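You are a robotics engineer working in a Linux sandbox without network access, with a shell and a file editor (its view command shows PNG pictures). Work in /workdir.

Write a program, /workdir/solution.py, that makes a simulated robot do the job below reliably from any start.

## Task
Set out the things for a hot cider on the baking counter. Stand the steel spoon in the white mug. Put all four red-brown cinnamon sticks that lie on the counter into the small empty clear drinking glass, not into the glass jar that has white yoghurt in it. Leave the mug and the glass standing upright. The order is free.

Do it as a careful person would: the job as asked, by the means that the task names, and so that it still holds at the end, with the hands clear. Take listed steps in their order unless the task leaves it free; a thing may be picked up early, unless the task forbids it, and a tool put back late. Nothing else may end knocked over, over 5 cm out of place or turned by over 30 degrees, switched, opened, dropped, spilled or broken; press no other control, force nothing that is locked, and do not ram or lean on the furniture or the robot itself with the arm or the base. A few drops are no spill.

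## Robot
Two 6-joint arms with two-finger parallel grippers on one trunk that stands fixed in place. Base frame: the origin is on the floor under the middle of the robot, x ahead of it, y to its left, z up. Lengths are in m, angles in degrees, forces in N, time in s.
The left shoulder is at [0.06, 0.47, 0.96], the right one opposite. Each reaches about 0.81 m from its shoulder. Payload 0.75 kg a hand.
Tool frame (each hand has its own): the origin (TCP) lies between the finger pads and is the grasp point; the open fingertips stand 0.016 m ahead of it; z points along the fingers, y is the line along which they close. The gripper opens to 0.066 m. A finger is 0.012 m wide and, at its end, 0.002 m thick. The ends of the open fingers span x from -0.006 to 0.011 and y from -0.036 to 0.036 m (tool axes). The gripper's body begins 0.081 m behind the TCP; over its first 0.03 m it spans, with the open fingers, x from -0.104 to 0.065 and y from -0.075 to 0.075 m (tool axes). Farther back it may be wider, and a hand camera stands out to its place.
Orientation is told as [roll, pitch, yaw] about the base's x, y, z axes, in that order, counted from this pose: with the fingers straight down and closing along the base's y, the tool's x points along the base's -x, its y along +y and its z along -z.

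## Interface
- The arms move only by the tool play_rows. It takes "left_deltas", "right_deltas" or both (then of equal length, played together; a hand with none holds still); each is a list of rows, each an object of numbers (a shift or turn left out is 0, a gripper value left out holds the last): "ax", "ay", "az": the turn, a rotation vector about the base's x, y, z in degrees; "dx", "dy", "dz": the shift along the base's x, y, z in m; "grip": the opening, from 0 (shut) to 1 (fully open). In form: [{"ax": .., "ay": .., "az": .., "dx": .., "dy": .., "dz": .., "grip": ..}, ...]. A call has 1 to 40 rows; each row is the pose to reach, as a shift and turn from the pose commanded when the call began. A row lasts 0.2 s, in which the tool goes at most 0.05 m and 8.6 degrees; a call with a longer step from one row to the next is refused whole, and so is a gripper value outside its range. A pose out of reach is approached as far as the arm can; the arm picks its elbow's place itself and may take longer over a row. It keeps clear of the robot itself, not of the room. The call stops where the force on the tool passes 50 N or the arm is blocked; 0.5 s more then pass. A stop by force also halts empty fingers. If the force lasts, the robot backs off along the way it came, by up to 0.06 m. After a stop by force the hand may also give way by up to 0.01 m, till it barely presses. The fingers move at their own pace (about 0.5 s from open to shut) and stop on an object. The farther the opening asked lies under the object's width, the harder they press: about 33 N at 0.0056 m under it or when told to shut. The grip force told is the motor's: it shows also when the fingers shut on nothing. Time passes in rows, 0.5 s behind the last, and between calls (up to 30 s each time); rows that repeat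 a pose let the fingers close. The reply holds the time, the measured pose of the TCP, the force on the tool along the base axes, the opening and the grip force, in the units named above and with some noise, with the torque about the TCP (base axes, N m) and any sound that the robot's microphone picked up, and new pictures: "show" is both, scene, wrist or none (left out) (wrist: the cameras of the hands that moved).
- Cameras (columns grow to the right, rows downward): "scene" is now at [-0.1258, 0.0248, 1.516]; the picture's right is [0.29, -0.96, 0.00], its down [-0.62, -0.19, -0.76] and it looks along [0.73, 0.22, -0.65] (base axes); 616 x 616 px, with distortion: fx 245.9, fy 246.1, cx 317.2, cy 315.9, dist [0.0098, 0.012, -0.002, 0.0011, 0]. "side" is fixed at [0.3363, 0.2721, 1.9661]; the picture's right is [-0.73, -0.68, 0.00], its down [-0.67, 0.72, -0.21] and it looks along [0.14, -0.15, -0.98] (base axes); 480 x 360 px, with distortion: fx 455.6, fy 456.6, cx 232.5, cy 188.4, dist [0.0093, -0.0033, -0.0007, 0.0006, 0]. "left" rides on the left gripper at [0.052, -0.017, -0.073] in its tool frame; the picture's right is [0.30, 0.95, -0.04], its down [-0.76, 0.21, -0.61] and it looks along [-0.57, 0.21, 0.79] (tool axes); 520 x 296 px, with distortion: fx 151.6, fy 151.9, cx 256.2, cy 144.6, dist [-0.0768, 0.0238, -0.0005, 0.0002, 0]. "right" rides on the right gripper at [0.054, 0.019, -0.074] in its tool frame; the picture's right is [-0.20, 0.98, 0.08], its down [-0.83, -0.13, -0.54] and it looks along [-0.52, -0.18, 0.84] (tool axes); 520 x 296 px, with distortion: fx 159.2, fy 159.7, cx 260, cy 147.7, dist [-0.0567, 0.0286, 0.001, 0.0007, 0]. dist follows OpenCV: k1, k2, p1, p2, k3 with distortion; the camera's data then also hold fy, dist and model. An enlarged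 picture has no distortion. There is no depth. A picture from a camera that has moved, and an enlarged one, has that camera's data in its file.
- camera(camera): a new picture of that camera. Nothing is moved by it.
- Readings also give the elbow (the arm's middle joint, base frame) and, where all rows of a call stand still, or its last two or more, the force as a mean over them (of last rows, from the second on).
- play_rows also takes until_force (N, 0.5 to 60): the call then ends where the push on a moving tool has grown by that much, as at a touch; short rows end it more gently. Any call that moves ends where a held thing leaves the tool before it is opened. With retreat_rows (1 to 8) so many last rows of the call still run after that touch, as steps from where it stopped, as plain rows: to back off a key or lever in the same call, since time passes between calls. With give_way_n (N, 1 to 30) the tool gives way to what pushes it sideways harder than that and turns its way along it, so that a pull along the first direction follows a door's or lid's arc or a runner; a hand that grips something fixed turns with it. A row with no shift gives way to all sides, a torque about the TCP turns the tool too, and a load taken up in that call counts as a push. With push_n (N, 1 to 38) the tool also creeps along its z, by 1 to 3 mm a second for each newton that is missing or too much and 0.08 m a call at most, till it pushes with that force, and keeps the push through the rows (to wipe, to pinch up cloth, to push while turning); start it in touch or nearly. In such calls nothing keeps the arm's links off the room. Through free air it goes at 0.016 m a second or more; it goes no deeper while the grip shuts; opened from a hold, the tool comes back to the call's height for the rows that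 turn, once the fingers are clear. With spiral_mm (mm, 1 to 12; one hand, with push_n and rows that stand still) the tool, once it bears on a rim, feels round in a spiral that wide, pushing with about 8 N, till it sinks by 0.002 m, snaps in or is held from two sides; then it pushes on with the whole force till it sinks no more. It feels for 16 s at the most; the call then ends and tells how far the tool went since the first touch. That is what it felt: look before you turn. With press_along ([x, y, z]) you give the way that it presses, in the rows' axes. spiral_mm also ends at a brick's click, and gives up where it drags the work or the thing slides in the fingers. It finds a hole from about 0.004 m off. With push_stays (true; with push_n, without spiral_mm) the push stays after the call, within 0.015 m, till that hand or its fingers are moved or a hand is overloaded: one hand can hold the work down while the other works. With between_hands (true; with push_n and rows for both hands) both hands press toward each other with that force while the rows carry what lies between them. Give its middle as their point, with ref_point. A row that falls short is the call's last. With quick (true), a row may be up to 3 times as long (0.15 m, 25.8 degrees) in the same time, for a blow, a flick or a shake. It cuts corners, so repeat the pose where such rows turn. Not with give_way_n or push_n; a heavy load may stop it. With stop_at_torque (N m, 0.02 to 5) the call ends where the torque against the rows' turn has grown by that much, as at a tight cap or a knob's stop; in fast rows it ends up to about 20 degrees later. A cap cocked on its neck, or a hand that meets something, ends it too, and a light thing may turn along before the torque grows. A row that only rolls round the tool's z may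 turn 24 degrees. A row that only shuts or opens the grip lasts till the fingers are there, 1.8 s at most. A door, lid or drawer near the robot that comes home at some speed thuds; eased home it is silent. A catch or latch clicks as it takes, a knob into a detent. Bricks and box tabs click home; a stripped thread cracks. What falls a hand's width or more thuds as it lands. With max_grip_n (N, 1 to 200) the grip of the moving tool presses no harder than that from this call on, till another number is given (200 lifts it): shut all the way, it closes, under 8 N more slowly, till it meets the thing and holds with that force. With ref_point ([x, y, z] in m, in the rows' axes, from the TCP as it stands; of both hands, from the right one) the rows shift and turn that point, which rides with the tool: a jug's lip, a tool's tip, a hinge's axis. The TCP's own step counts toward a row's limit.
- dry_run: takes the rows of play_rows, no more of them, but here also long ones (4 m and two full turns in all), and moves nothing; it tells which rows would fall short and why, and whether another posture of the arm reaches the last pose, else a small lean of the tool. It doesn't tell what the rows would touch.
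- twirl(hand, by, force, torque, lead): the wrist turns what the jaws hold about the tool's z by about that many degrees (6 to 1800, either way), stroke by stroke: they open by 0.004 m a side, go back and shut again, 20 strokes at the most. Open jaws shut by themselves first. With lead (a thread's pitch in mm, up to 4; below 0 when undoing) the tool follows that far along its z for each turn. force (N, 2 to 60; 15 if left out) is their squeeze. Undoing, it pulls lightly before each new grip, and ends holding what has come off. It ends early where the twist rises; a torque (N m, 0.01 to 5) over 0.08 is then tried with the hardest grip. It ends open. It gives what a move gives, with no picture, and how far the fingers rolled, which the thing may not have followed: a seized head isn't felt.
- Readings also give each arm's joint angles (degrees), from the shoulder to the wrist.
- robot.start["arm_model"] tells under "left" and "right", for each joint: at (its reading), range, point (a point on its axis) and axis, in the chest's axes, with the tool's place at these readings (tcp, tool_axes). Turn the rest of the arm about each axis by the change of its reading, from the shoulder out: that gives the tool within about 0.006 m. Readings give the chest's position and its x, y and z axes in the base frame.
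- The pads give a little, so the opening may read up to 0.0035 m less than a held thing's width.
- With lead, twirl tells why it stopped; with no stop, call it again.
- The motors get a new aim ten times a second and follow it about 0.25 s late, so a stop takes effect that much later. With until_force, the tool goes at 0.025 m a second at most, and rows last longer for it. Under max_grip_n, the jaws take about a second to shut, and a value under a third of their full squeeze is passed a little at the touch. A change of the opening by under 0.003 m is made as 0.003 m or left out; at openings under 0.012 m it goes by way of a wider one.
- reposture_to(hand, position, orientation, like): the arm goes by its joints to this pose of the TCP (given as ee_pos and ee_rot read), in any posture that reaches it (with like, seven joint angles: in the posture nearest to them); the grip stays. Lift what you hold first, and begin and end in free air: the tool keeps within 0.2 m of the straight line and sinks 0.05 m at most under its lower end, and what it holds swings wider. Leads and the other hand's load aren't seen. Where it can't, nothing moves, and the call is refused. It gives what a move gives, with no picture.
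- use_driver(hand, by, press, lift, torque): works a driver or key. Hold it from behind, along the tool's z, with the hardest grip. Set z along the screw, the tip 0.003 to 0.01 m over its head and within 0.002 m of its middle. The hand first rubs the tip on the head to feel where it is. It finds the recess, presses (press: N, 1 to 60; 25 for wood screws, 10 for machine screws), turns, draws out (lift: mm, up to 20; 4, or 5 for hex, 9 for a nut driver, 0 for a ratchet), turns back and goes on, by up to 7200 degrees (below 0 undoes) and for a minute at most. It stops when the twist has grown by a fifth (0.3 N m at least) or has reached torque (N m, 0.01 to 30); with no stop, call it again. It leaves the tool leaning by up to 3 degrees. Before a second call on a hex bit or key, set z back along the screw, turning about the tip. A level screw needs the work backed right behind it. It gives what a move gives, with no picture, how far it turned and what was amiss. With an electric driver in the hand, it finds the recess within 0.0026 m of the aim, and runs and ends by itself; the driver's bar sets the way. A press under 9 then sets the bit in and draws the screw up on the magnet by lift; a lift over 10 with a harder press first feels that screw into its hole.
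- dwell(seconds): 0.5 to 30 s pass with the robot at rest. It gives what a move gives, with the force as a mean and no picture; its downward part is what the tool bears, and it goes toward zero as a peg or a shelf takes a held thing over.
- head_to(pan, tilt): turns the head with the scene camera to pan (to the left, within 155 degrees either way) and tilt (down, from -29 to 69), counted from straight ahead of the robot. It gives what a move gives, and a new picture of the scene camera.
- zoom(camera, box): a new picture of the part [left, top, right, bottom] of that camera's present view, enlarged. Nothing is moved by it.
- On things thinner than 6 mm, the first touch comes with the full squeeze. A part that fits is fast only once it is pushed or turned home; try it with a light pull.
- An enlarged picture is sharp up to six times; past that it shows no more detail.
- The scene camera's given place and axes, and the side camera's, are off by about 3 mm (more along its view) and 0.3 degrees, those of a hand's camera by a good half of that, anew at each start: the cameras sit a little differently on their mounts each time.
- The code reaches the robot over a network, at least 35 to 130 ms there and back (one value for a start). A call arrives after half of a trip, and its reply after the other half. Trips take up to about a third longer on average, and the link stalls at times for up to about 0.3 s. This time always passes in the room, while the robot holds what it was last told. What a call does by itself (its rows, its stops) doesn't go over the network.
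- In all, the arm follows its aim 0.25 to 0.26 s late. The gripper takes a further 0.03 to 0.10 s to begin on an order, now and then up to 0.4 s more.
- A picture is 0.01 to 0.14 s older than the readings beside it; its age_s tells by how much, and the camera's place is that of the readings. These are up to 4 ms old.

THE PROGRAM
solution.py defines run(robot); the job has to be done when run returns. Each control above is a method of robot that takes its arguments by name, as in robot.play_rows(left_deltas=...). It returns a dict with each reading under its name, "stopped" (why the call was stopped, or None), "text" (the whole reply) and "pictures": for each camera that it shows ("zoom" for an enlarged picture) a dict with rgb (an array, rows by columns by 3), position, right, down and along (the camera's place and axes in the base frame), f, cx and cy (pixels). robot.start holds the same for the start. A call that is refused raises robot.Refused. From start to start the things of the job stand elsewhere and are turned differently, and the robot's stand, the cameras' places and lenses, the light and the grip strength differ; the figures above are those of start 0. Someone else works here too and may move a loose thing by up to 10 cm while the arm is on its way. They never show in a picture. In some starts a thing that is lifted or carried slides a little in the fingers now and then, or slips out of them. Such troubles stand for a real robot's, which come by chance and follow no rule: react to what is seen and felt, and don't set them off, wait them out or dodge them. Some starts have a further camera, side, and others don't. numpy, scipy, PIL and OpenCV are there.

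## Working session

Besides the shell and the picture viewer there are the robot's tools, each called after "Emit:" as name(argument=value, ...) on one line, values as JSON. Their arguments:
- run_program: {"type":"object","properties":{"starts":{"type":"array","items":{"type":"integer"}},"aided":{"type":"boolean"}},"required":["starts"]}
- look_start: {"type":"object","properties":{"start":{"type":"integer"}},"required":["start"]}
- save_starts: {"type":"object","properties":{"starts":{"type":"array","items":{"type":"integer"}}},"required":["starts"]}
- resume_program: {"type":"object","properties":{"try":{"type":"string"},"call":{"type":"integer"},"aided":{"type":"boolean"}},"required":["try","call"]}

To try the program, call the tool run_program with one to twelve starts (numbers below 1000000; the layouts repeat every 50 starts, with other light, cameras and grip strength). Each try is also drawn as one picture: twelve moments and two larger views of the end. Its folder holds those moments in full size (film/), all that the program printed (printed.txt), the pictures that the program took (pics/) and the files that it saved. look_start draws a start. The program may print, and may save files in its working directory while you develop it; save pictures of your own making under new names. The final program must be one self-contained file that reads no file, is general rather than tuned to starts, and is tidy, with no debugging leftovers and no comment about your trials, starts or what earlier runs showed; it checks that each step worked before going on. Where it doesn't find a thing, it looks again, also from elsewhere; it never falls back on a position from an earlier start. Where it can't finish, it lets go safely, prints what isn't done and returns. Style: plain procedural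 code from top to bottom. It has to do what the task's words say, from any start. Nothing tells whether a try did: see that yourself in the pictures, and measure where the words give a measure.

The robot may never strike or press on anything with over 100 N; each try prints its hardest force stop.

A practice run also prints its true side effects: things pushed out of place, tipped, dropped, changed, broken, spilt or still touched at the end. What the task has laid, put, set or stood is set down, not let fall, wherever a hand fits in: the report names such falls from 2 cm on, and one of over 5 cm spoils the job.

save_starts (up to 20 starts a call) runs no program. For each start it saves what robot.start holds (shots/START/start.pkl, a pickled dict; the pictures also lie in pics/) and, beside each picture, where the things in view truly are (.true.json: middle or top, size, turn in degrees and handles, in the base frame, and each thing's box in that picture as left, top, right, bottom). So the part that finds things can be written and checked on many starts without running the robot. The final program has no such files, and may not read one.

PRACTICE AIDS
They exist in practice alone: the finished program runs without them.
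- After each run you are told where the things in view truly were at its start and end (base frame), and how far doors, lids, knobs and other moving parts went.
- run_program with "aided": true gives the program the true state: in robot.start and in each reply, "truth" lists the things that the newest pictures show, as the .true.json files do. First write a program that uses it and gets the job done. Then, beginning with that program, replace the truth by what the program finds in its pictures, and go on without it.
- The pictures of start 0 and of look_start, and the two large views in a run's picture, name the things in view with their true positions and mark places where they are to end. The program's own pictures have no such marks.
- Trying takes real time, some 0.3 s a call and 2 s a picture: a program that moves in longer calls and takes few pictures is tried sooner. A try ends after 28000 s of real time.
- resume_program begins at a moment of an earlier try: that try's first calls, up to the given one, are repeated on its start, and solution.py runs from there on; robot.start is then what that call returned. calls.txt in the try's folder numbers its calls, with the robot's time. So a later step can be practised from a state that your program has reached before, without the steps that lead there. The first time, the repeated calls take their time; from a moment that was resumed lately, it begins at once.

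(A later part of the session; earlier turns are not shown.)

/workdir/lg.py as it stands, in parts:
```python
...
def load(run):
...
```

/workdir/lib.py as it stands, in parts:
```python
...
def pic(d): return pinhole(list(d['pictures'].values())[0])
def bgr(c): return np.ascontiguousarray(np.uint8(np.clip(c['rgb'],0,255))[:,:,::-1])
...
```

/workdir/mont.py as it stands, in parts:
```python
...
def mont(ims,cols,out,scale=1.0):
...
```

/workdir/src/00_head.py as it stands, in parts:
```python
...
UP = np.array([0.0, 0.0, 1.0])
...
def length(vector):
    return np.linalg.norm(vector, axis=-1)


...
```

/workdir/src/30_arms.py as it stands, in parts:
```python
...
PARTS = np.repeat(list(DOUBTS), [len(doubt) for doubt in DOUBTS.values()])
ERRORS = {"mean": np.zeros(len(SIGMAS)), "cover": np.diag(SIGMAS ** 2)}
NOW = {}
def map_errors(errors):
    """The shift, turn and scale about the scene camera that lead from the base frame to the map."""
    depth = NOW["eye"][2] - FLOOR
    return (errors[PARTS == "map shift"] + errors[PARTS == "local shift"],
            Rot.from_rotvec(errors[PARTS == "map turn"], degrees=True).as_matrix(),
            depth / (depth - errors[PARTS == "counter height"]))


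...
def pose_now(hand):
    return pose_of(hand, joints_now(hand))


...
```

```bash
cd /workdir; cat src/60_move.py src/70_job.py src/90_debug.py; cat lib.py ed.py ev.py rd.py
```

```text
# ---------------------------------------------------------------- moving

# Per hand: the posture that it is held at, the ways in which its joints last turned, and the motors' aim.
HELD_AT = {}


def poses_between(hand, start, aims, pace):
    """Poses of the TCP that lead through these motor aims in steps that the arm accepts."""
    poses = [forward(hand, start)[:2]]
    for aim in aims:
        for count in range(1, 200):
            tips, turns, _ = forward(hand, np.linspace(start, aim, count + 1))
            steps = Rot.from_matrix(turns[1:] @ np.swapaxes(turns[:-1], 1, 2)).magnitude()
            if length(np.diff(tips, axis=0)).max() < pace and max(np.degrees(steps).max(), abs(aim - start).max() / count) < 8:
                break
        poses += zip(tips[1:], turns[1:])
        start = aim
    return [(tip - TCP_TO_TIP * turn[:, 2], turn) for tip, turn in poses]


def hold_at(hand, joints, ways):
    HELD_AT[hand] = joints, ways, motor_aim(hand, joints, ways)


def play(robot, hand, postures, opening=None, pace=0.04, pressing=False):
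    """Moves an arm through postures. Returns whether it got through without a stop."""
    (joints, ways, start), aims = HELD_AT[hand], []
    for posture in postures:
        ways, joints = np.clip(ways + (posture - joints) / 0.1, -1, 1), posture
        aims.append(motor_aim(hand, joints, ways))
    poses = poses_between(hand, start, aims, pace)
    grip = {} if opening is None else {"grip": float(np.clip(opening / FULL_OPENING, 0, 1))}
    for first in range(0, len(poses) - 1, 40):
        origin, attitude = poses[first]
        steps = [np.r_[place - origin, Rot.from_matrix(turn @ attitude.T).as_rotvec(degrees=True)]
                 for place, turn in poses[first + 1:first + 41]]
        rows = [dict(zip(("dx", "dy", "dz", "ax", "ay", "az"), step.tolist()), **grip) for step in steps]
        if call(robot.play_rows, **{hand + "_deltas": rows})["stopped"]:
            HELD_AT[hand] = joints_now(hand), ways, joints_now(hand)
            return False
    hold_at(hand, joints if pressing else joints_now(hand), ways)
    return True


def straight(robot, hand, tip, turn, **options):
    """Moves the fingertips along a straight line."""
    start, attitude = pose_of(hand, HELD_AT[hand][0])
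    shares = np.linspace(0, 1, 2 + int(length(tip - start) / 0.015))[1:, None]
    turns = Rot.from_rotvec(shares * Rot.from_matrix(turn @ attitude.T).as_rotvec()).as_matrix() @ attitude
    return play(robot, hand, joints_for(hand, start + shares * (tip - start), turns), **options)


def settle(robot, hand, tip, turn, **options):
    """Goes straight to a pose and corrects till the fingertips are there."""
    for wanted in (0.0018, 0.002, 0.003, 0.006):
        if not straight(robot, hand, tip, turn, **options):
            return False
        if length((pose_now(hand)[0] - tip) * [1, 1, 0.5]) < wanted:
            return True
    return False


def travel(robot, scene, hand, tip, turn, load=None, **options):
    forget_local_shift()
    return play(robot, hand, plan_route(scene, hand, joints_for(hand, tip, turn), load), **options)


def set_fingers(robot, hand, opening, **options):
    return play(robot, hand, [HELD_AT[hand][0]] * 3, opening, pressing=True, **options)


def rest_pose(hand):
    return SHOULDERS[hand] + [0.2, 0, 0.25], tool_turn(0, 10, 0)


# ---------------------------------------------------------------- the job

def holds(hand, kind):
    return 0.0012 < NOW[hand + "_finger_gap"] < 0.017


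def touch_down(robot, hand, tip, turn):
    """Lowers the fingertips till the counter holds them up, and learns its height from that."""
    for depth in (0.005, 0.009, 0.013):
        if not straight(robot, hand, tip - depth * UP, turn, pace=0.012, pressing=True):
            return False
        above = pose_now(hand)[0][2] - tip[2]
        if above + depth > 0.0035:
            learn(error_effects(hand, False)[2:3], np.array([-above]), 0.001 ** 2)
            return above < 0.009
    return False


def take(robot, scene, plan):
    """Picks a thing up. Returns the load, or None if the hand stays empty."""
    hand, thing, grasp = plan["hand"], plan["thing"], plan["grasp"]
    tip, turn = grasp_poses(thing, thing["centre"], thing["yaw"] + plan["end"], grasp)
    if not travel(robot, scene, hand, tip + 0.06 * UP, turn, opening=opening_for(grasp[1])):
        return None
    for height in (0.04, 0.015):
        picture = hand_picture(robot, hand)
        locate_hand(hand, picture, scene)
        seen = refind_flat(in_map(hand, picture), thing)
        if seen["score"] < 0.4:
            return None
        tip, turn = grasp_poses(seen, seen["centre"], seen["yaw"] + plan["end"], grasp)
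        if not settle(robot, hand, tip + height * UP, turn):
            return None
    if touch_down(robot, hand, tip, turn):
        set_fingers(robot, hand, 0)
    if not holds(hand, thing["kind"]):
        set_fingers(robot, hand, opening_for(grasp[1]))
    straight(robot, hand, tip + 0.06 * UP, turn, pace=0.02)
    return load_of(thing, grasp) if holds(hand, thing["kind"]) else None


def lay(robot, scene, hand, load, tip, turn):
    """Lays the load flat on the counter."""
    if travel(robot, scene, hand, tip + 0.05 * UP, turn, load):
        locate_hand(hand, hand_picture(robot, hand), scene)
        if settle(robot, hand, tip + 0.015 * UP, turn):
            touch_down(robot, hand, tip, turn)
        set_fingers(robot, hand, opening_for(0))
        straight(robot, hand, tip + 0.06 * UP, turn)


def put(robot, scene, hand, load):
    """Stands the load in its vessel."""
    plan, vessel = plan_put(scene, hand, load), scene[VESSEL_OF[load["kind"]]]
    hand_picture(robot, hand)
    if not travel(robot, scene, hand, *plan_show(scene, hand, load, plan), load):
        return
    locate_hand(hand, hand_picture(robot, hand), scene)
    tip, turn = pose_now(hand)
    zoom_at(robot, tip + turn @ load["end"] / 2, 0.12)
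    side_view = add_layers(zoom_at(robot, vessel["centre"] + 0.05 * UP, 0.2), True)
    if not travel(robot, scene, hand, plan["peek"], plan["turn"], load):
        return
    picture = hand_picture(robot, hand)
    locate_hand(hand, picture, scene)
    close = in_map(hand, zoom_at(robot, vessel["centre"] + UP * vessel["size"][1], 0.07, hand, in_map(hand, picture)))
    zoom_at(robot, vessel["centre"] + 0.1 * UP, 0.14)
    seen = refind_vessel(close, vessel)
    if load["kind"] == "stick":
        if seen["score"] < 0.3:
            raise RuntimeError("glass moved")
        vessel = seen
    hover, tip = plan_spot(vessel, load, plan, [add_layers(close, True), scene["view"]])
    settle(robot, hand, hover, plan["turn"])
    hand_picture(robot, hand)
    settle(robot, hand, hover - 0.022 * UP, plan["turn"], pace=0.02)
    hand_picture(robot, hand)
    straight(robot, hand, tip, plan["turn"], pace=0.01, pressing=True)
    picture = in_map(hand, hand_picture(robot, hand))
    zoom_at(robot, vessel["centre"] + UP * vessel["size"][1], 0.05, hand, picture)
    set_fingers(robot, hand, NOW[hand + "_finger_gap"] + 0.008 if load["kind"] == "stick" else 0.03)
    straight(robot, hand, tip - 0.05 * plan["turn"][:, 2] + 0.02 * UP, plan["turn"], pace=0.02)
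    hand_picture(robot, hand)


def next_plan(scene):
    """What to take next: the sticks first, the easiest of them first."""
    things = scene["sticks"] or scene["spoons"]
    best = min((plan_direct(scene, thing) for thing in things), key=lambda plan: plan["cost"])
    if best["cost"] > 4:
        relay = min((plan_relay(scene, thing) for thing in things), key=lambda plan: plan["cost"])
        if relay["cost"] + 3 < best["cost"]:
            return relay
    return best


def run(robot):
    NOW.update(robot.start)
    NOW["scene camera"] = pinhole(call(robot.head_to, pan=0, tilt=45)["pictures"]["scene"])
    NOW["eye"] = NOW["scene camera"]["position"]
    for hand in HANDS:
        hold_at(hand, joints_now(hand), np.zeros(6))
        play(robot, hand, [joints_for(hand, *rest_pose(hand))])
    scene = survey(robot, None)
    for _ in range(10):
        if not scene["sticks"] and not scene["spoons"]:
            break
        plan = next_plan(scene)
        if plan["cost"] > 30:
            break
        hand = plan["hand"]
        load = take(robot, scene, plan)
        if load and "lay" in plan:
            lay(robot, scene, hand, load, *plan["lay"])
        elif load:
            put(robot, scene, hand, load)
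        travel(robot, scene, hand, *rest_pose(hand), opening=None if holds(hand, 0) and NOW[hand + "_grasp_force"] > 5 else FULL_OPENING)
        scene = survey(robot, scene)


# ---- DEBUG WRAPPER (development only)
import pickle, traceback, time
_LOG, _TXT, _STACK = [], [], []
def _fmt(x):
    if isinstance(x, dict): return '{' + ' '.join('%s=%s' % (k, _fmt(v)) for k, v in x.items() if k in ('kind', 'centre', 'yaw', 'length', 'size', 'score', 'cost', 'hand', 'end', 'grasp', 'thing', 'bearing', 'tilt', 'tip', 'sticks', 'spoons', 'glass', 'mug', 'along', 'lay')) + '}'
    if isinstance(x, (list, tuple)): return '[' + ' '.join(_fmt(v) for v in x) + ']'
    if isinstance(x, np.ndarray): return '(' + ','.join('%.4g' % round(v, 4) for v in x) + ')' if x.ndim == 1 and len(x) < 8 else '.'
    if isinstance(x, float): return '%.4g' % round(x, 4)
    return str(x)
def _say(*a):
    _TXT.append('%d ' % (len(_LOG) - 1) + ' '.join(_fmt(x) for x in a))
def _lite(x):
    if isinstance(x, dict): return {k: _lite(v) for k, v in x.items()}
    if isinstance(x, (list, tuple)): return [_lite(v) for v in x]
    if isinstance(x, np.ndarray): return x if x.size < 2000 else None
    return x if isinstance(x, (int, float, str, bool, np.generic)) else None
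def _trace(name, show=True):
    f = globals().get(name)
    if f is None: return
    def g(*a, **k):
        _STACK.append(name); ent = _LOG[-1]; err = dict(ERRORS)
        try: r = f(*a, **k)
        finally: _STACK.pop()
        if show and not any(s.startswith(('next_plan', 'plan_')) for s in _STACK):
            _say(name, r, *([a[1] * ([1000] * 3 + [57.3] * 3)[:len(a[1])]] if name == 'learn' else []))
            _LOG[-1].setdefault('trace', []).append((name, _lite(a), _lite(r), err))
        return r
    globals()[name] = g
class _Robot:
    def __init__(s, r): s.r = r; s.start = r.start; s.Refused = r.Refused; s.note('start', {}, r.start)
    def note(s, name, k, r):
        d = dict(r); d['tag'] = '/'.join([x for x in _STACK[:2]] + [name + str(k.get('camera', ''))]); d['args'] = k; d['errors'] = ERRORS['mean']; d['held'] = dict(HELD_AT)
        d['pictures'] = {c: dict(p, rgb=cv2.imencode('.png', np.ascontiguousarray(p['rgb']))[1]) for c, p in r.get('pictures', {}).items()}
        _LOG.append(d)
        if r.get('stopped'): _say('STOPPED', d['tag'], r['stopped'])
        if 'sound' in r['text'] or 'hear' in r['text']: _say('SOUND', d['tag'], [l for l in r['text'].split('\n') if 'sound' in l or 'hear' in l])
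    def __getattr__(s, name):
        def f(**k):
            r = getattr(s.r, name)(**k); s.note(name, k, r); return r
        return f
_run = run
def run(robot):
    for n in 'survey next_plan take lay put plan_put plan_spot plan_show touch_down locate_hand learn refind_flat refind_vessel measure_load find_load look_further is_filled check_vessel'.split(): _trace(n)
    for n in 'settle travel set_fingers straight look_at_vessel'.split(): _trace(n, False)
    try: _run(_Robot(robot))
    except Exception: _say(traceback.format_exc()); print(traceback.format_exc()[-600:])
    pickle.dump(_LOG, open('log.pkl', 'wb')); open('trace.txt', 'w').write('\n'.join(_TXT) + '\n')
import glob,sys,time
for f in sorted(glob.glob('/workdir/src/[0-8]*.py')): exec(compile(open(f).read(),f,'exec'))
import lg
from mont import mont
np.set_printoptions(suppress=True,linewidth=200,precision=3)
def pic(d): return pinhole(list(d['pictures'].values())[0])
def bgr(c): return np.ascontiguousarray(np.uint8(np.clip(c['rgb'],0,255))[:,:,::-1])
def draw(im,c,P,col=(0,255,0),closed=False): cv2.polylines(im,[np.int32(np.clip(project(c,np.array(P)),-3000,3000)*16)],closed,col,1,cv2.LINE_AA,4)
D1=open('/workdir/D1').read().split()
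def rep(f,old,new):
    s=open('/workdir/src/'+f).read(); assert s.count(old)==1,(s.count(old),old); open('/workdir/src/'+f,'w').write(s.replace(old,new))
def span(f,a,b,new):
    s=open('/workdir/src/'+f).read(); i=s.index(a); j=s.index(b,i) if b else len(s); open('/workdir/src/'+f,'w').write(s[:i]+new+s[j:])
from lib import *; import re
# ev.py runs: true moves of glass and mug, and end state
for r in sys.argv[1:]:
    L=lg.load(r); last={}; o=[]
    for i,d in enumerate(L):
        if not d['pictures']: continue
        for t in d.get('truth',[]):
            if t['name'] in('glass','mug') and abs(t['centre'][1])<0.5:
                c=np.array(t['centre']); n=t['name']
                if n in last and length(c-last[n][0])>0.002: o.append('%s %d-%d %s %s'%(n,last[n][1],i,d['tag'][:4],np.int32(np.round((c-last[n][0])*1000))))
                last[n]=c,i
    print(r,re.sub(' +',' ','; '.join(o)))
from lib import *; import re
# rd.py run from to
L=lg.load(sys.argv[1]); NOW['eye']=pic(L[1])['position']; h='left'
for i in range(int(sys.argv[2]),min(int(sys.argv[3])+1,len(L))):
    d=L[i]; NOW.update(d); ERRORS['mean']=L[min(i+1,len(L)-1)]['errors']; a=d['args']
    for x in HANDS:
        if x+'_deltas' in a or a.get('camera')==x: h=x
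    tip,turn=pose_now(h); s='%d %s'%(i,d['tag'].replace('/play_rows',''))
    if h+'_deltas' in a:
        w=pose_of(h,L[min(i+1,len(L)-1)]['held'][h][0])[0]
        s+=' n%d tip %s lag %s gap %.1f gf %.0f F %s'%(len(a[h+'_deltas']),np.int32(np.round(tip*1000)),np.round((tip-w)*1000,0),d[h+'_finger_gap']*1000,d[h+'_grasp_force'],np.int32(d[h+'_contact_force']))
    elif d.get('truth'):
        s+=' '+' '.join('%s%s t%s'%(t['name'][0],np.int32(np.array(t['centre'])*1000),t.get('tilt')) for t in d['truth'] if t['name'] in('cinnamon stick','spoon','glass') and length(t['centre']-tip)<0.13)
    print(re.sub(' +',' ',s))
```

```bash
cd /workdir; ls runs; cat lg.py show.py tr.py mont.py; python3 ev.py 8.2 8.3 8.4 8.6 8.8 8.9 8.12 8.16; ls runs/008_start2; cat runs/008_start2/printed.txt | head -20
```

```text
002_start2
003_start2
004_start4
005_start0
005_start1
005_start10
005_start11
005_start13
005_start14
005_start16
005_start17
005_start3
005_start6
005_start8
005_start9
006_start16
006_start2
006_start3
006_start8
007_start16
007_start3
007_start8
008_start12
008_start16
008_start2
008_start3
008_start4
008_start6
008_start8
008_start9
import pickle,cv2,numpy as np,glob
from scipy.spatial.transform import Rotation as Rot
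DOWN=np.diag([-1.,1,-1])
def load(run):
    a=str(run).split('.'); run=glob.glob('runs/%03d_start%s'%(int(a[0]),a[1] if len(a)>1 else '*'))[0]
    L=pickle.load(open(run+'/log.pkl','rb'))
    st={}
    for d in L:
        st.update({k:v for k,v in d.items() if k.startswith(('left','right'))}); d.update(st)
        for p in d.get('pictures',{}).values():
            if p['rgb'].ndim<3: p['rgb']=cv2.imdecode(p['rgb'],1)
    return L
def pose(S,h): return np.array(S[h+'_ee_pos']), Rot.from_euler('xyz',S[h+'_ee_rot'],degrees=True).as_matrix()@DOWN
def proj(c,P):
    d=np.asarray(P,float)-c['position']; z=d@c['along']; x=d@c['right']/z; y=d@c['down']/z
    if 'dist' in c:
        k1,k2,p1,p2,k3=c['dist']; r=x*x+y*y; s=1+k1*r+k2*r*r+k3*r**3
        x,y=x*s+2*p1*x*y+p2*(r+2*x*x),y*s+p1*(r+2*y*y)+2*p2*x*y
    return np.stack([c['f']*x+c['cx'],c.get('fy',c['f'])*y+c['cy']],-1)
def bgr(c): return np.ascontiguousarray(c['rgb'][:,:,::-1])
def line(im,c,P,col=(0,255,0),closed=False):
    cv2.polylines(im,[np.int32(np.clip(proj(c,P),-3000,3000)*16)],closed,col,1,cv2.LINE_AA,4)
import sys,re
from lg import *
from mont import mont
# show.py out cols scale regex runs...
ims=[]
for r in sys.argv[5:]:
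    for i,d in enumerate(load(r)):
        if re.search(sys.argv[4],'%s#%d#'%(d['tag'],i)):
            for c in d['pictures'].values():
                im=bgr(c); cv2.putText(im,f"{r}:{i} {d['tag']}",(4,16),0,0.55,(0,255,255),1); ims.append(im)
mont(ims,int(sys.argv[2]),sys.argv[1],float(sys.argv[3]))
import json,pickle,glob,os
def truth(s):
    out={}
    for f in glob.glob(f'shots/{s}/pics/*.true.json'):
        for t in json.load(open(f))['things']:
            out[(t['name'],tuple(t['centre']))]=t
    return list(out.values())
def start(s): return pickle.load(open(f'shots/{s}/start.pkl','rb'))
import sys,cv2,numpy as np
def mont(ims,cols,out,scale=1.0):
    ims=[cv2.imread(i) if isinstance(i,str) else i for i in ims]
    ims=[cv2.resize(i,None,fx=scale,fy=scale,interpolation=cv2.INTER_AREA if scale<1 else cv2.INTER_CUBIC) for i in ims]
    ims=[i if i.ndim==3 else cv2.cvtColor(i,cv2.COLOR_GRAY2BGR) for i in ims]
    h=max(i.shape[0] for i in ims);w=max(i.shape[1] for i in ims)
    rows=(len(ims)+cols-1)//cols
    m=np.zeros((rows*h,cols*w,3),np.uint8)
    for k,i in enumerate(ims):
        m[k//cols*h:k//cols*h+i.shape[0],k%cols*w:k%cols*w+i.shape[1]]=i
    cv2.imwrite(out,m)
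if __name__=='__main__':
    mont(sys.argv[4:],int(sys.argv[2]),sys.argv[1],float(sys.argv[3]))
8.2 
8.3 
8.4 glass 73-77 put/ [-2 -1 1]; glass 77-79 put/ [ 6 2 -1]; glass 80-83 put/ [-3 6 0]; glass 155-157 put/ [ 4 12 0]
8.6 
8.8 glass 191-193 put/ [ 1 -3 0]
8.9 
8.12 
8.16 
calls.txt
film
film.png
log.pkl
pics
printed.txt
solution.py
trace.txt
```

```bash
cd /workdir; cat > t14.py <<'E'
from lib import *
for r in ['8.2','8.3','8.4','8.6','8.8','8.9','8.12','8.16']:
    L=lg.load(r); o=[]
    for i,d in enumerate(L):
        if d['tag'].startswith('take/set_fingers'):
            h='left' if 'left_deltas' in d['args'] else 'right'
            o.append('%d%s %.1f/%.0f'%(i,h[0],d[h+'_finger_gap']*1000,d[h+'_grasp_force']))
    print(r,len(L),'t=%.0f'%L[-1]['t'],o)
E
python3 t14.py; grep -h -E "STOPPED|SOUND" runs/008*/trace.txt | cut -c1-200
```

```text
Traceback (most recent call last):
  File "/workdir/t14.py", line 8, in <module>
    print(r,len(L),'t=%.0f'%L[-1]['t'],o)
                            ~~~~~^^^^^
KeyError: 't'
```

```bash
cd /workdir; sed -i "s/'t=%.0f'%L\[-1\]\['t'\],//" t14.py; python3 t14.py; cat runs/008_start4/trace.txt | cut -c1-260 | grep -v -E "learn|locate_hand" | head -40; python3 rd.py 8.4 62 86
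```

```text
8.2 199 ['18l 5.5/33', '56l 6.4/33', '94l 5.2/33', '131l 5.2/33', '169r 9.6/33']
8.3 209 ['17l 9.0/33', '55l 7.0/33', '105l 8.0/33', '142l 8.0/33', '180r 9.7/33']
8.4 209 ['18l 8.9/33', '60l 9.4/33', '99l 9.4/33', '138l 9.4/33', '178r 9.5/33']
8.6 201 ['17l 8.9/23', '55l 8.9/22', '93l 8.9/22', '132l 8.9/22', '169r 10.2/22']
8.8 243 ['17l 9.7/32', '55l 9.7/32', '92l 9.7/31', '115l 9.7/31', '154l 9.7/31', '176l 9.7/31', '213r 10.1/31']
8.9 199 ['17l 9.2/26', '55l 7.1/26', '94l 8.7/26', '131l 9.2/26', '169r 10.2/26']
8.12 208 ['17l 6.1/33', '55l 4.9/33', '93l 4.6/33', '129l 4.9/33', '177r 10.3/33']
8.16 196 ['18l 9.3/25', '55l 9.0/25', '92l 9.9/25', '129l 8.1/25', '166r 9.6/26']
10 survey {glass={kind=glass centre=(0.6047,0.0871,0.9) size=(0.0325,0.0954) score=0.8228} mug={kind=mug centre=(0.5596,-0.0453,0.9) size=(0.0399,0.0934) score=0.6658} sticks=[{kind=stick centre=(0.3792,0.2083,0.9) yaw=152.2 length=0.0715 score=0.8051} {kind=s
10 next_plan {cost=3.505 thing={kind=stick centre=(0.3792,0.2083,0.9) yaw=152.2 length=0.0715 score=0.8051} hand=left end=180 grasp=(45,12,0.0228)}
12 refind_flat {kind=stick centre=(0.3804,0.2087,0.9) yaw=152.1 length=0.0715 score=0.69628185}
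14 refind_flat {kind=stick centre=(0.3809,0.2082,0.9) yaw=151.8 length=0.0715 score=0.63786167}
17 touch_down True
19 take {kind=stick length=0.0715 along=(-0.7071,0,0.7071) end=(-0.0404,0,0.0424)}
19 plan_put {cost=2.958 bearing=-20 tilt=50}
20 plan_show [(0.42,0.08,1.018) .]
29 refind_vessel {kind=glass centre=(0.6037,0.0863,0.9) size=(0.0325,0.0954) score=0.5012432}
29 plan_spot [(0.6096,0.0925,1.072) (0.6096,0.0925,0.9992)]
41 put None
50 survey {glass={kind=glass centre=(0.605,0.0872,0.9) size=(0.0325,0.0954) score=0.7942} mug={kind=mug centre=(0.5596,-0.0453,0.9) size=(0.0399,0.0934) score=0.6668} sticks=[{kind=stick centre=(0.3664,0.1308,0.9) yaw=96.36 length=0.0715 score=0.7992} {kind=st
50 next_plan {cost=3.866 thing={kind=stick centre=(0.457,-0.0349,0.9) yaw=130.5 length=0.0713 score=0.7785} hand=left end=180 grasp=(38,0,0.0227)}
52 refind_flat {kind=stick centre=(0.4575,-0.035,0.9) yaw=130.2 length=0.0713 score=0.7792441}
56 refind_flat {kind=stick centre=(0.4573,-0.0352,0.9) yaw=130.3 length=0.0713 score=0.7274191}
59 touch_down True
61 take {kind=stick length=0.0713 along=(-0.788,0,0.6157) end=(-0.0456,0,0.0363)}
61 plan_put {cost=3.663 bearing=-12 tilt=55}
62 plan_show [(0.42,0.12,1.018) .]
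70 refind_vessel {kind=glass centre=(0.6122,0.0896,0.9) size=(0.0325,0.0954) score=0.341803}
70 plan_spot [(0.6127,0.1064,1.072) (0.6127,0.1064,1.002)]
83 put None
92 survey {glass={kind=glass centre=(0.606,0.0951,0.9) size=(0.0325,0.0954) score=0.7843} mug={kind=mug centre=(0.5596,-0.0453,0.9) size=(0.0399,0.0934) score=0.6661} sticks=[{kind=stick centre=(0.3664,0.1308,0.9) yaw=96.35 length=0.0715 score=0.8003} {kind=st
92 next_plan {cost=3.913 thing={kind=stick centre=(0.3664,0.1308,0.9) yaw=96.35 length=0.0715 score=0.8003} hand=left end=180 grasp=(38,0,0.0228)}
94 refind_flat {kind=stick centre=(0.3661,0.1312,0.9) yaw=97.16 length=0.0715 score=0.80000466}
96 refind_flat {kind=stick centre=(0.3661,0.1316,0.9) yaw=96.64 length=0.0715 score=0.78351516}
98 touch_down True
100 take {kind=stick length=0.0715 along=(-0.788,0,0.6157) end=(-0.0458,0,0.0365)}
100 plan_put {cost=3.346 bearing=-20 tilt=50}
101 plan_show [(0.42,0.08,1.018) .]
109 refind_vessel {kind=glass centre=(0.6048,0.0945,0.9) size=(0.0325,0.0954) score=0.44093385}
109 plan_spot [(0.6182,0.092,1.072) (0.6182,0.092,0.9965)]
119 put None
128 survey {glass={kind=glass centre=(0.6058,0.0951,0.9) size=(0.0325,0.0954) score=0.7601} mug={kind=mug centre=(0.5596,-0.0453,0.9) size=(0.0399,0.0934) score=0.6688} sticks=[{kind=stick centre=(0.4721,0.2136,0.9) yaw=15.82 length=0.0708 score=0.7603}] spoon
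128 next_plan {cost=3.148 thing={kind=stick centre=(0.4721,0.2136,0.9) yaw=15.82 length=0.0708 score=0.7603} hand=left end=0 grasp=(45,0,0.0224)}
130 refind_flat {kind=stick centre=(0.4716,0.213,0.9) yaw=15.02 length=0.0708 score=0.7227486}
134 refind_flat {kind=stick centre=(0.4718,0.2132,0.9) yaw=15.42 length=0.0708 score=0.67902374}
137 touch_down True
139 take {kind=stick length=0.0708 along=(-0.7071,0,0.7071) end=(-0.0399,0,0.0419)}
139 plan_put {cost=3.147 bearing=-20 tilt=50}
62 put/cameraleft c[456 -31 967] t1
63 put/travel n37 tip [ 419 120 1022] lag [0. 0. 0.] gap 9.2 gf 33 F [ 0 -3 6]
64 put/cameraleft c[365 131 907] t0 c[419 119 999] t93
65 put/zoomscene c[365 131 907] t0 c[419 119 998] t93
66 put/zoomscene c[365 131 907] t0 c[419 119 998] t93
67 put/travel n24 tip [ 560 95 1078] lag [0. 0. 0.] gap 9.2 gf 33 F [ 0 -3 6]
68 put/cameraleft c[ 559 95 1054] t93
69 put/zoomleft c[ 559 95 1054] t93
70 put/zoomscene c[ 559 95 1054] t93
71 put/settle n4 tip [ 611 108 1070] lag [0. 0. 0.] gap 9.2 gf 33 F [-20 14 -6]
72 put/settle n1 tip [ 613 106 1071] lag [0. 0. 0.] gap 9.2 gf 33 F [-20 17 -8]
73 put/cameraleft g[602 88 949] t0 c[611 90 947] t90 c[ 611 106 1049] t93
74 put/settle n2 tip [ 615 105 1054] lag [0. 0. 0.] gap 9.2 gf 33 F [ 7 -6 10]
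75 put/settle n2 tip [ 612 106 1054] lag [0. 0. 0.] gap 9.2 gf 33 F [ 20 -18 6]
76 put/settle n2 tip [ 613 106 1054] lag [0. 0. 0.] gap 9.2 gf 34 F [-12 9 3]
77 put/cameraleft g[600 87 950] t1 c[609 90 947] t89 c[ 611 106 1032] t94
78 put/straight n8 tip [613 106 994] lag [ 0. -0. -8.] gap 9.2 gf 33 F [ 2 -3 8]
79 put/cameraleft g[606 89 949] t0 c[603 91 943] t90 c[613 106 973] t95
80 put/zoomleft g[606 89 949] t0 c[603 91 943] t90 c[613 106 973] t95
81 put/set_fingers n3 tip [614 106 994] lag [ 1. 0. -8.] gap 17.2 gf 0 F [0 0 5]
82 put/straight n6 tip [ 573 114 1039] lag [0. 0. 0.] gap 17.2 gf 0 F [ 19 -14 0]
83 put/cameraleft g[603 95 949] t0 c[598 89 946] t90 c[600 103 945] t109
84 travel n40 tip [ 260 472 1206] lag [-313. 359. 166.] gap 66.0 gf 0 F [ 1 0 -10]
85 travel n2 tip [ 260 472 1207] lag [0. 0. 0.] gap 66.0 gf 0 F [ 2 -2 -10]
86 survey/zoomscene 
```

```bash
cd /workdir; cat > t15.py <<'E'
from lib import *
ims=[]
for r in ['8.2','8.3','8.4','8.6','8.8','8.9','8.12','8.16']:
    L=lg.load(r)
    idx=[i for i,d in enumerate(L) for t in d.get('trace',[]) if t[0]=='refind_vessel' and t[2]['kind']=='mug']
    i=idx[-1]
    row=[]
    for j in (i-5,i-2,i):
        im=bgr(pic(L[j])); im=cv2.resize(im,(int(im.shape[1]*240/im.shape[0]),240),interpolation=cv2.INTER_AREA); cv2.putText(im,f"{r}:{j}",(4,16),0,0.5,(0,255,255),1); row.append(im)
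    ims.append(np.hstack(row))
mont(ims,2,'v/a.png')
E
python3 t15.py
```

```text
(no output)
```

View /workdir/v/a.png

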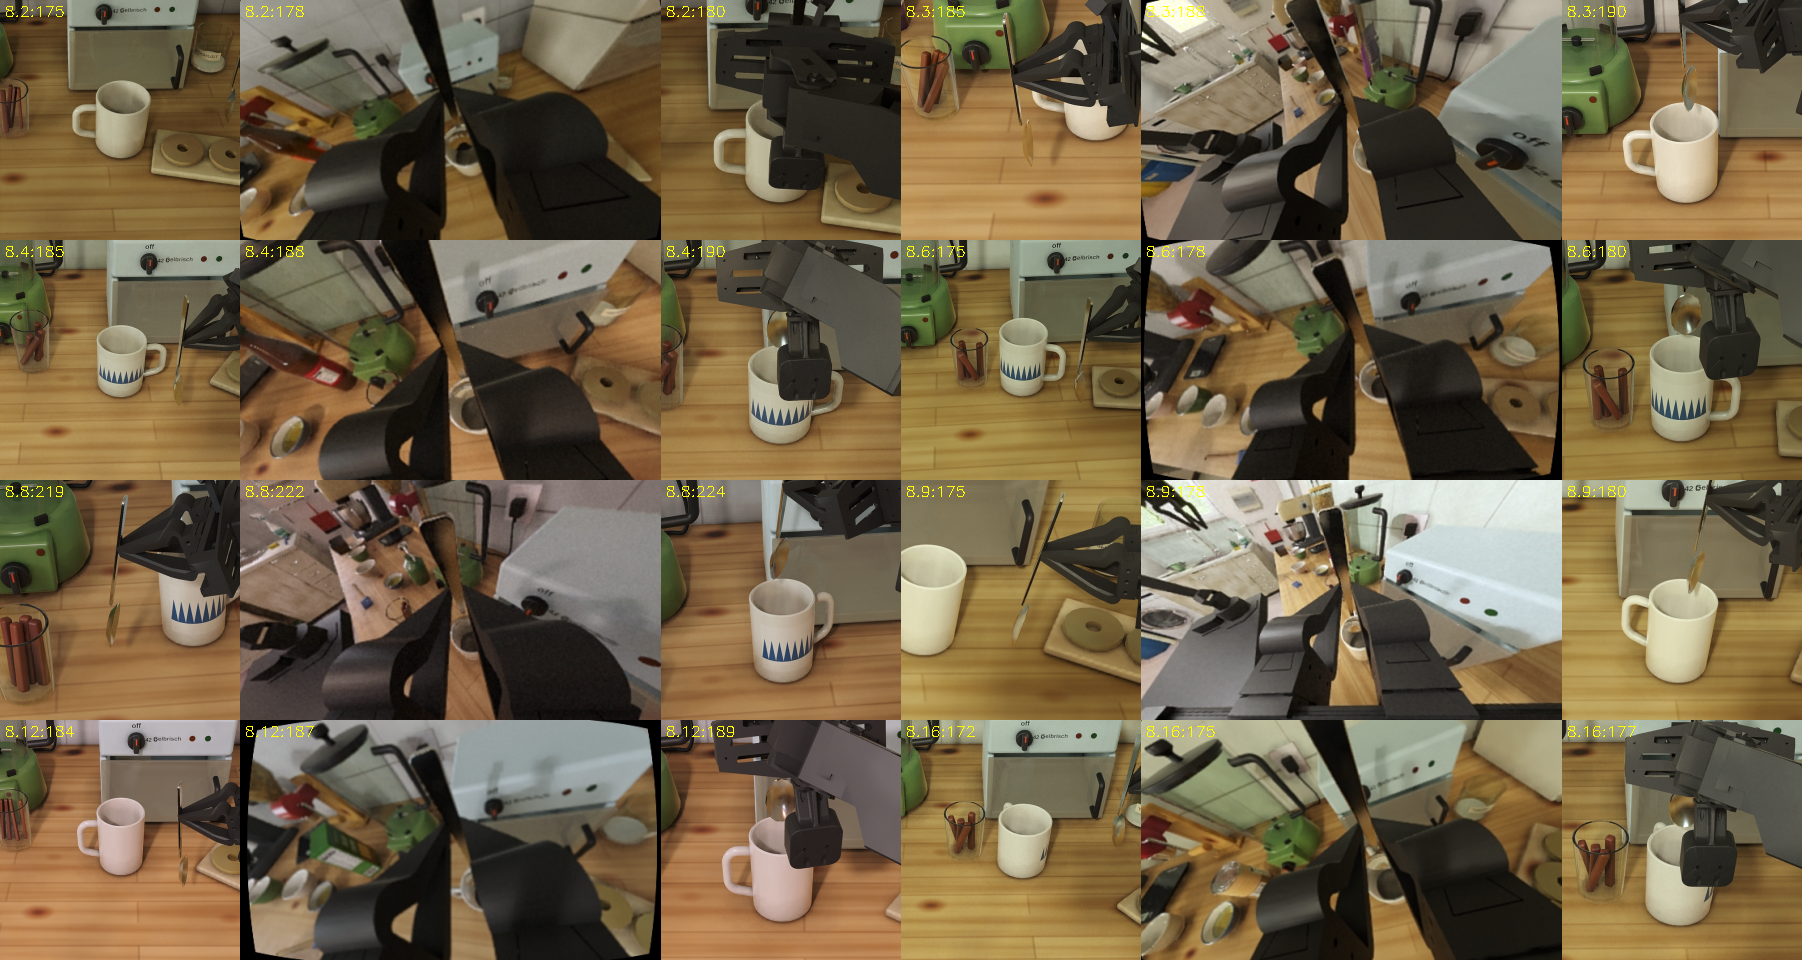

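```bash
cd /workdir; cat > t15.py <<'E'
from lib import *
ims=[]
for r,k in [('8.2',3),('8.3',2),('8.4',1),('8.4',3),('8.8',0),('8.8',-1),('8.9',3)]:
    L=lg.load(r)
    idx=[i for i,d in enumerate(L) for t in d.get('trace',[]) if t[0]=='refind_vessel' and t[2]['kind']=='glass']
    i=idx[k]; e=[j for j in range(i,len(L)) if L[j]['tag'].startswith('put/set_f')][0]
    row=[]
    for j in (i-5,i-2,i-1,i,e-2):
        im=bgr(pic(L[j])); im=cv2.resize(im,(int(im.shape[1]*220/im.shape[0]),220),interpolation=cv2.INTER_AREA); cv2.putText(im,f"{r}:{j}",(4,16),0,0.5,(0,255,255),1); row.append(im)
    ims.append(np.hstack(row))
mont(ims,1,'v/a.png')
E
python3 t15.py
```

```text
(no output)
```

View /workdir/v/a.png

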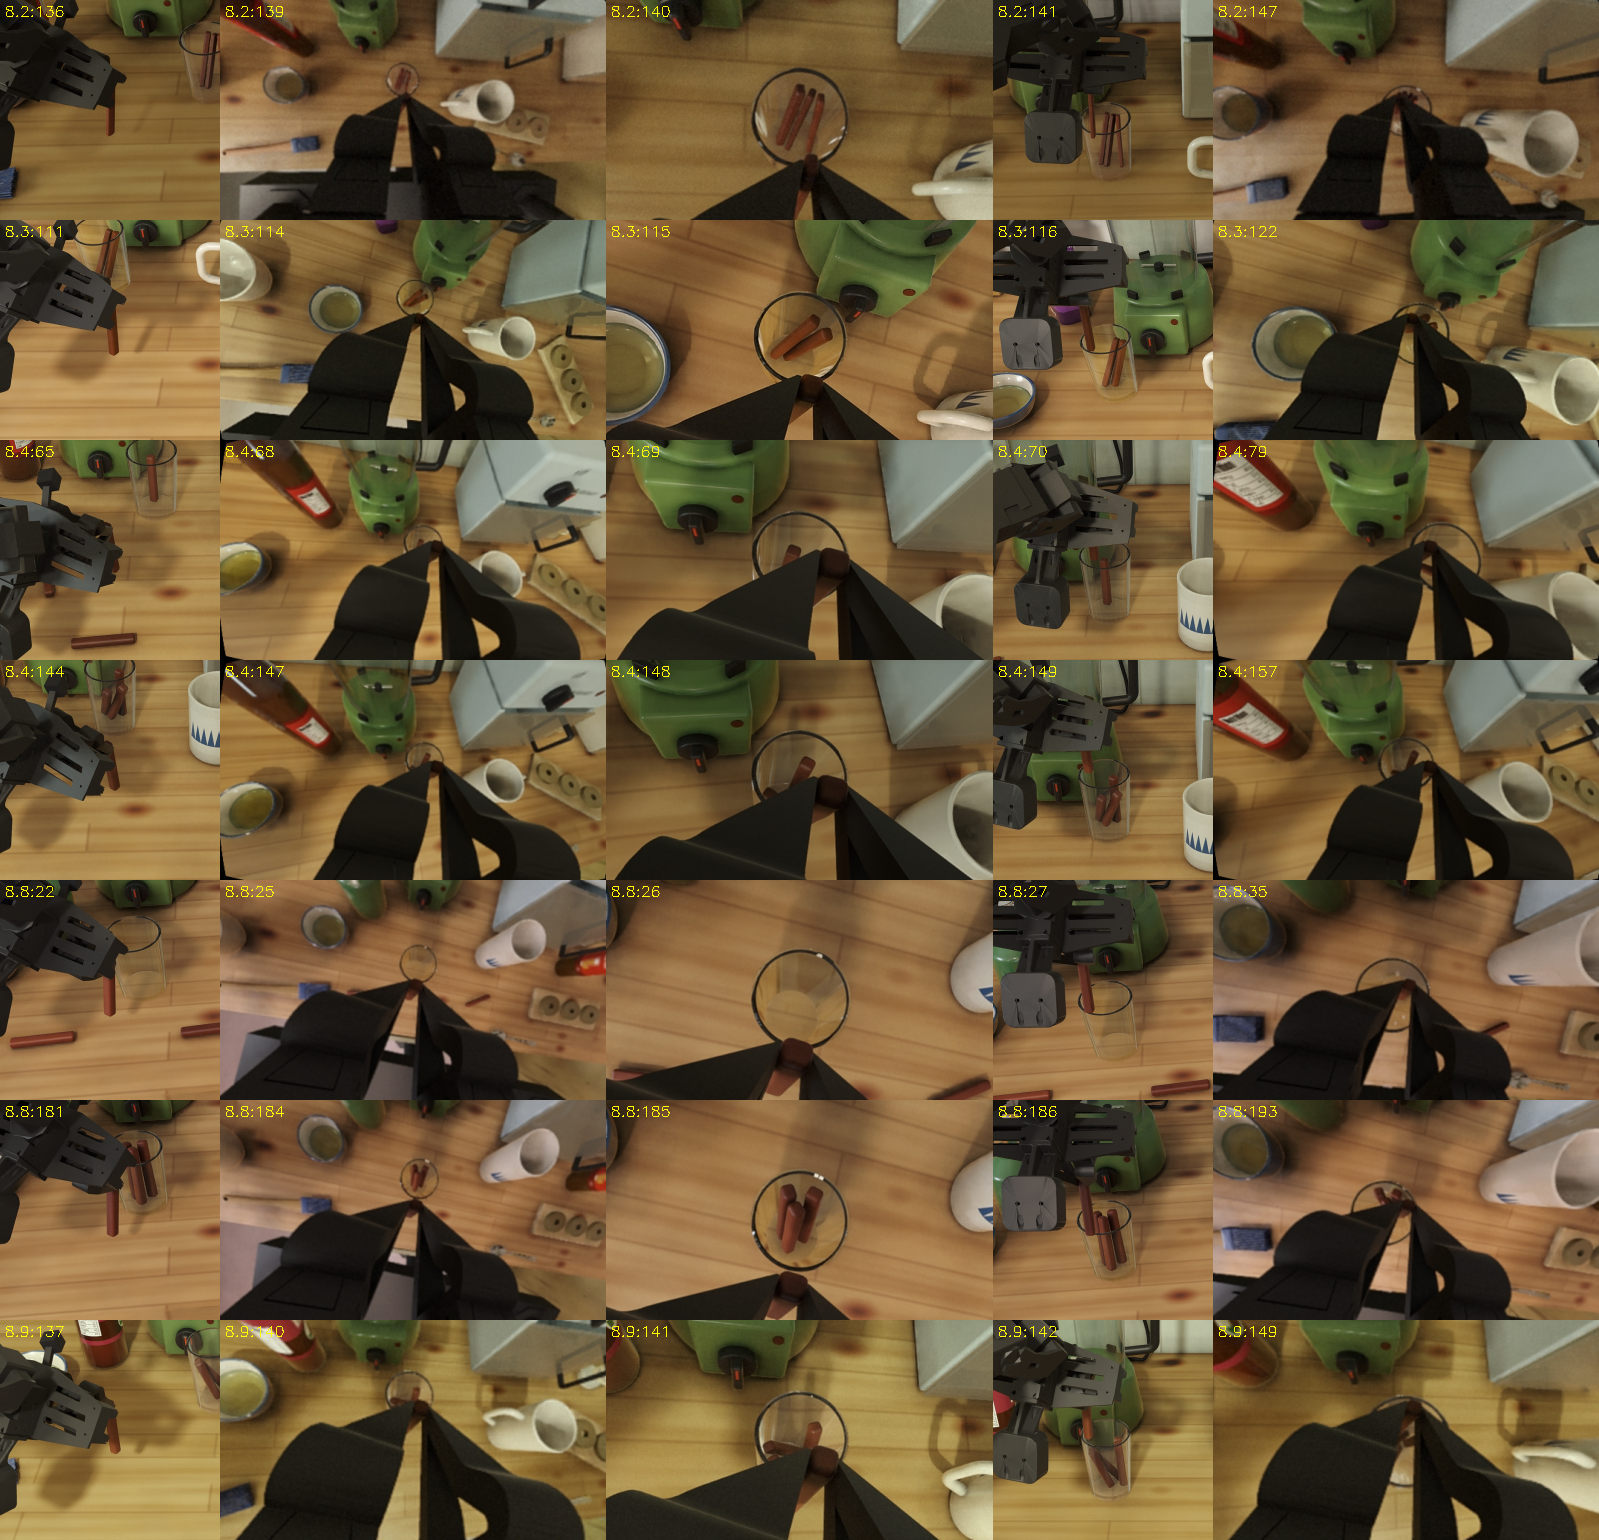

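```bash
cd /workdir; cat > t16.py <<'E'
from lib import *; import re
# in-hand pose of the load by truth: offset of its centre from the foretold (along, face, y) in mm, tilt
for r in sys.argv[1:]:
    L=lg.load(r); NOW['eye']=pic(L[1])['position']; load=None; o=''
    for i,d in enumerate(L):
        NOW.update(d); ERRORS['mean']=L[min(i+1,len(L)-1)]['errors']
        for t in d.get('trace',[]):
            if t[0]=='take': load=t[2]; h=t[1][2]['hand']; o+='\n %s %s:'%(h,load and load['kind'])
        if load and d[h+'_grasp_force']<2: load=None
        if d.get('stopped'): o+=' STOP%d'%i
        if load and d['pictures'] and d.get('truth') and 'zoom'+h not in d['tag']:
            tip,turn=pose_now(h); ch=ERRORS['mean'][PARTS=='counter height'][0]
            c=tip+turn@(load['end']-load['along']*load['length']/2)
            T=[t for t in d['truth'] if t['name']==('spoon' if load['kind']=='spoon' else 'cinnamon stick')]
            if T:
                t=min(T,key=lambda t:length(t['centre']-c)); sh,tw,sc=map_errors(ERRORS['mean'])
                P=NOW['eye']+sc*(np.array(t['centre'])-NOW['eye']); e=(P-c)@turn
                if length(e)<0.06: o+=' %d[%.0f %.0f %.0f]'%(i,e@load['along']*1e3,e@np.cross(load['along'],[0,1,0])*1e3,e[1]*1e3)
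    print(r,o)
E
python3 t16.py 8.8 7.8 8.6 8.4; python3 -c "
import lg
L=lg.load('8.8'); print([t for t in L[22]['truth'] if 'cinn' in t['name']][0]); print(L[17]['text'][:900])"
```

```text
8.8 
 left stick: 19[-5 -3 7] 21[2 -3 -6] 22[3 -4 -6] 23[2 -3 -7] 25[1 -6 -4] 27[1 -6 -4] 30[1 -7 -5] 33[1 -7 -4] 35[1 -6 -4]
 left stick: 57[-1 -4 8] 60[2 -5 -6] 61[2 -5 -6] 62[1 -4 -6] 64[1 -7 -3] 66[1 -7 -3] 68[1 -7 -4] 70[1 -7 -3] 72[1 -7 -4]
 left stick: 96[-4 -4 0]
 left stick: 117[6 -3 1] 120[3 -5 -6] 121[4 -6 -6] 122[4 -5 -6] 124[3 -8 -4] 126[3 -8 -4] 128[3 -8 -4] 130[2 -8 -3] 132[3 -8 -3]
 left stick: 157[4 -4 -6]
 left stick: 178[-4 -4 6] 180[4 -7 -6] 181[4 -7 -6] 182[4 -7 -6] 184[3 -10 -4] 186[3 -10 -3] 189[3 -10 -4] 191[4 -10 -4] 193[3 -10 -4]
 right spoon: 215[5 -11 -2] 218[5 -8 5] 219[6 -8 5] 220[7 -6 3] 222[2 -9 2] 224[2 -9 2] 226[1 -9 2] 228[2 -9 1] 230[1 -10 2]
{'name': 'cinnamon stick', 'centre': [0.408, 0.105, 0.912], 'size': [0.074, 0.012, 0.011], 'yaw': -80.0, 'tilt': 0, 'foot_top_z': [0.906, 0.917]}
t: 23.0
left_ee_pos: [0.3425, 0.1788, 0.9169]
left_ee_rot: [4.4, -42.4, -80.3]
left_contact_force: [-3.7, 3.8, 11.7]
left_mean force: [-1.72, 4.0, 11.34]
left_moment: [-0.01, 0.14, -0.17]
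left_finger_gap: 0.0097
left_grasp_force: 31.9
left_joint angles: [33.4, 1.1, 0.0, 129.5, 62.8, 29.5, -96.4]
left_elbow: [0.114, 0.4341, 1.259]
right_ee_pos: [0.2575, -0.4703, 1.2253]
right_ee_rot: [0.0, -9.9, 0.1]
right_contact_force: [2.0, -0.9, -6.8]
right_mean force: [1.32, 0.11, -7.5]
right_moment: [0.02, -0.3, 0.03]
right_finger_gap: 0.0659
right_grasp_force: 0.1
right_joint angles: [-0.1, -27.4, 0.0, 83.3, 0.0, 114.2, -0.2]
right_elbow: [-0.0249, -0.4699, 1.2541]
left joints allow a turn about the tool's z of: [80.0, -270.0]
chest position: [-0.0004, 0.0, 0.9601]
chest axes: [[1.0, 0.0, 0.0002], [0.0, 1.0, 0.0], [-0.0002, 0.0, 1.0]]
head pan, tilt: [0.1, 44.9]Traceback (most recent call last):
  File "/workdir/t16.py", line 12, in <module>
    tip,turn=pose_now(h); ch=ERRORS['mean'][PARTS=='counter height'][0]
             ~~~~~~~~^^^
  File "/workdir/src/30_arms.py", line 110, in pose_now
    return pose_of(hand, joints_now(hand))
  File "/workdir/src/30_arms.py", line 88, in pose_of
    shift, twist, scale = map_errors(errors)
                          ~~~~~~~~~~^^^^^^^^
  File "/workdir/src/30_arms.py", line 80, in map_errors
    return (errors[PARTS == "map shift"] + errors[PARTS == "local shift"],
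            ~~~~~~^^^^^^^^^^^^^^^^^^^^^^
IndexError: boolean index did not match indexed array along axis 0; size of axis is 25 but size of corresponding boolean axis is 28
```

```bash
cd /workdir; cat > t16.py <<'E'
from lib import *; import re
# in-hand pose of the load by truth: offset of its centre from the foretold (along, face, y) in mm, tilt
for r in sys.argv[1:]:
    L=lg.load(r); NOW['eye']=pic(L[1])['position']; load=None; o=''; off=None
    for i,d in enumerate(L):
        NOW.update(d); ERRORS['mean']=L[min(i+1,len(L)-1)]['errors']
        for t in d.get('trace',[]):
            if t[0]=='take': load=t[2]; h=t[1][2]['hand']; o+='\n %s %s:'%(h[0],load and load['kind']); last=None
            if t[0]=='survey' and off is None:
                sc=map_errors(L[-1]['errors'])[2]; TT=[x for e in L[:i+1] for x in e.get('truth',[]) if x['name']=='cinnamon stick']
                P=np.array([NOW['eye']+sc*(np.array(x['centre'])-NOW['eye']) for x in TT])
                off=np.median([s['centre']+0.005*UP-P[length(P-s['centre']).argmin()] for s in t[2]['sticks']],0)
        if load and d[h+'_grasp_force']<2: load=None
        if d.get('stopped'): o+=' STOP%d'%i
        if load and d['pictures'] and d.get('truth') and 'zoom'+h not in d['tag']:
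            tip,turn=pose_now(h)
            c=tip+turn@(load['end']-load['along']*load['length']/2)
            T=[t for t in d['truth'] if t['name']==('spoon' if load['kind']=='spoon' else 'cinnamon stick')]
            if T:
                t=min(T,key=lambda t:length(t['centre']-c))
                P=NOW['eye']+sc*(np.array(t['centre'])-NOW['eye'])+off; e=(P-c)@turn
                v=np.r_[e@load['along']*1e3,e@np.cross(load['along'],[0,1,0])*1e3,e[1]*1e3]
                ft=np.degrees(np.arccos(-(turn@np.cross(load['along'],[0,1,0]))[2]*-1))
                v=np.r_[v,t['tilt']-ft]
                if length(e)<0.06 and (last is None or abs(v-last).max()>3): o+=' %d[%.0f %.0f %.0f t%.0f]'%(i,*v); last=v
    print(r,o)
E
python3 t16.py 8.8 8.6 8.4 8.3 8.9 8.16
```

```text
8.8 
 l stick: 19[-4 0 2 t-0] 21[-1 0 -1 t-0]
 l stick: 57[-1 -1 1 t-0]
 l stick: 96[2 -1 0 t-0]
 l stick: 117[-0 0 1 t1]
 l stick: 157[0 -0 -0 t1]
 l stick: 178[-1 -0 -0 t1] 184[1 -3 -1 t3]
 r spoon: 215[2 -5 6 t5] 218[-1 -3 -2 t6] 226[-5 -2 -1 t5]
8.6 
 l stick: 19[-0 -0 1 t2] 26[3 0 1 t1]
 l stick: 57[1 -0 -2 t-0]
 l stick:
 l stick: 134[-1 -0 -1 t1]
 r spoon: 171[-6 -1 -5 t2] 173[-2 -1 -5 t1] 178[-4 1 -2 t2]
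8.4 
 l stick: 20[-1 -0 -2 t1] 25[3 1 1 t0]
 l stick: 62[1 -1 -0 t1]
 l stick: 101[-1 0 -0 t-0]
 l stick: 140[2 -1 -0 t1]
 r spoon: 180[3 -1 -3 t1] 185[4 -1 0 t0] 190[4 -1 -3 t1]
8.3 
 l stick: 19[-1 -1 1 t1] 28[3 -1 1 t-0]
 l stick: 57[4 0 -2 t1] 72[2 -1 1 t1]
 l None:
 l stick: 107[2 0 -2 t1]
 l stick: 144[3 0 2 t1]
 r spoon: 182[2 -1 1 t-0]
8.9 
 l stick: 19[-1 -1 -0 t-0] 22[2 0 -0 t1]
 l stick: 57[1 0 -2 t1]
 l stick: 96[0 0 -1 t1]
 l stick: 133[1 -1 -0 t1]
 r spoon: 171[-0 -1 1 t-1]
8.16 
 l stick: 20[1 1 0 t-0]
 l stick: 57[0 2 0 t1]
 l stick: 94[2 0 -0 t1]
 l stick: 131[0 2 0 t1]
 r spoon: 168[0 -2 1 t1]
```

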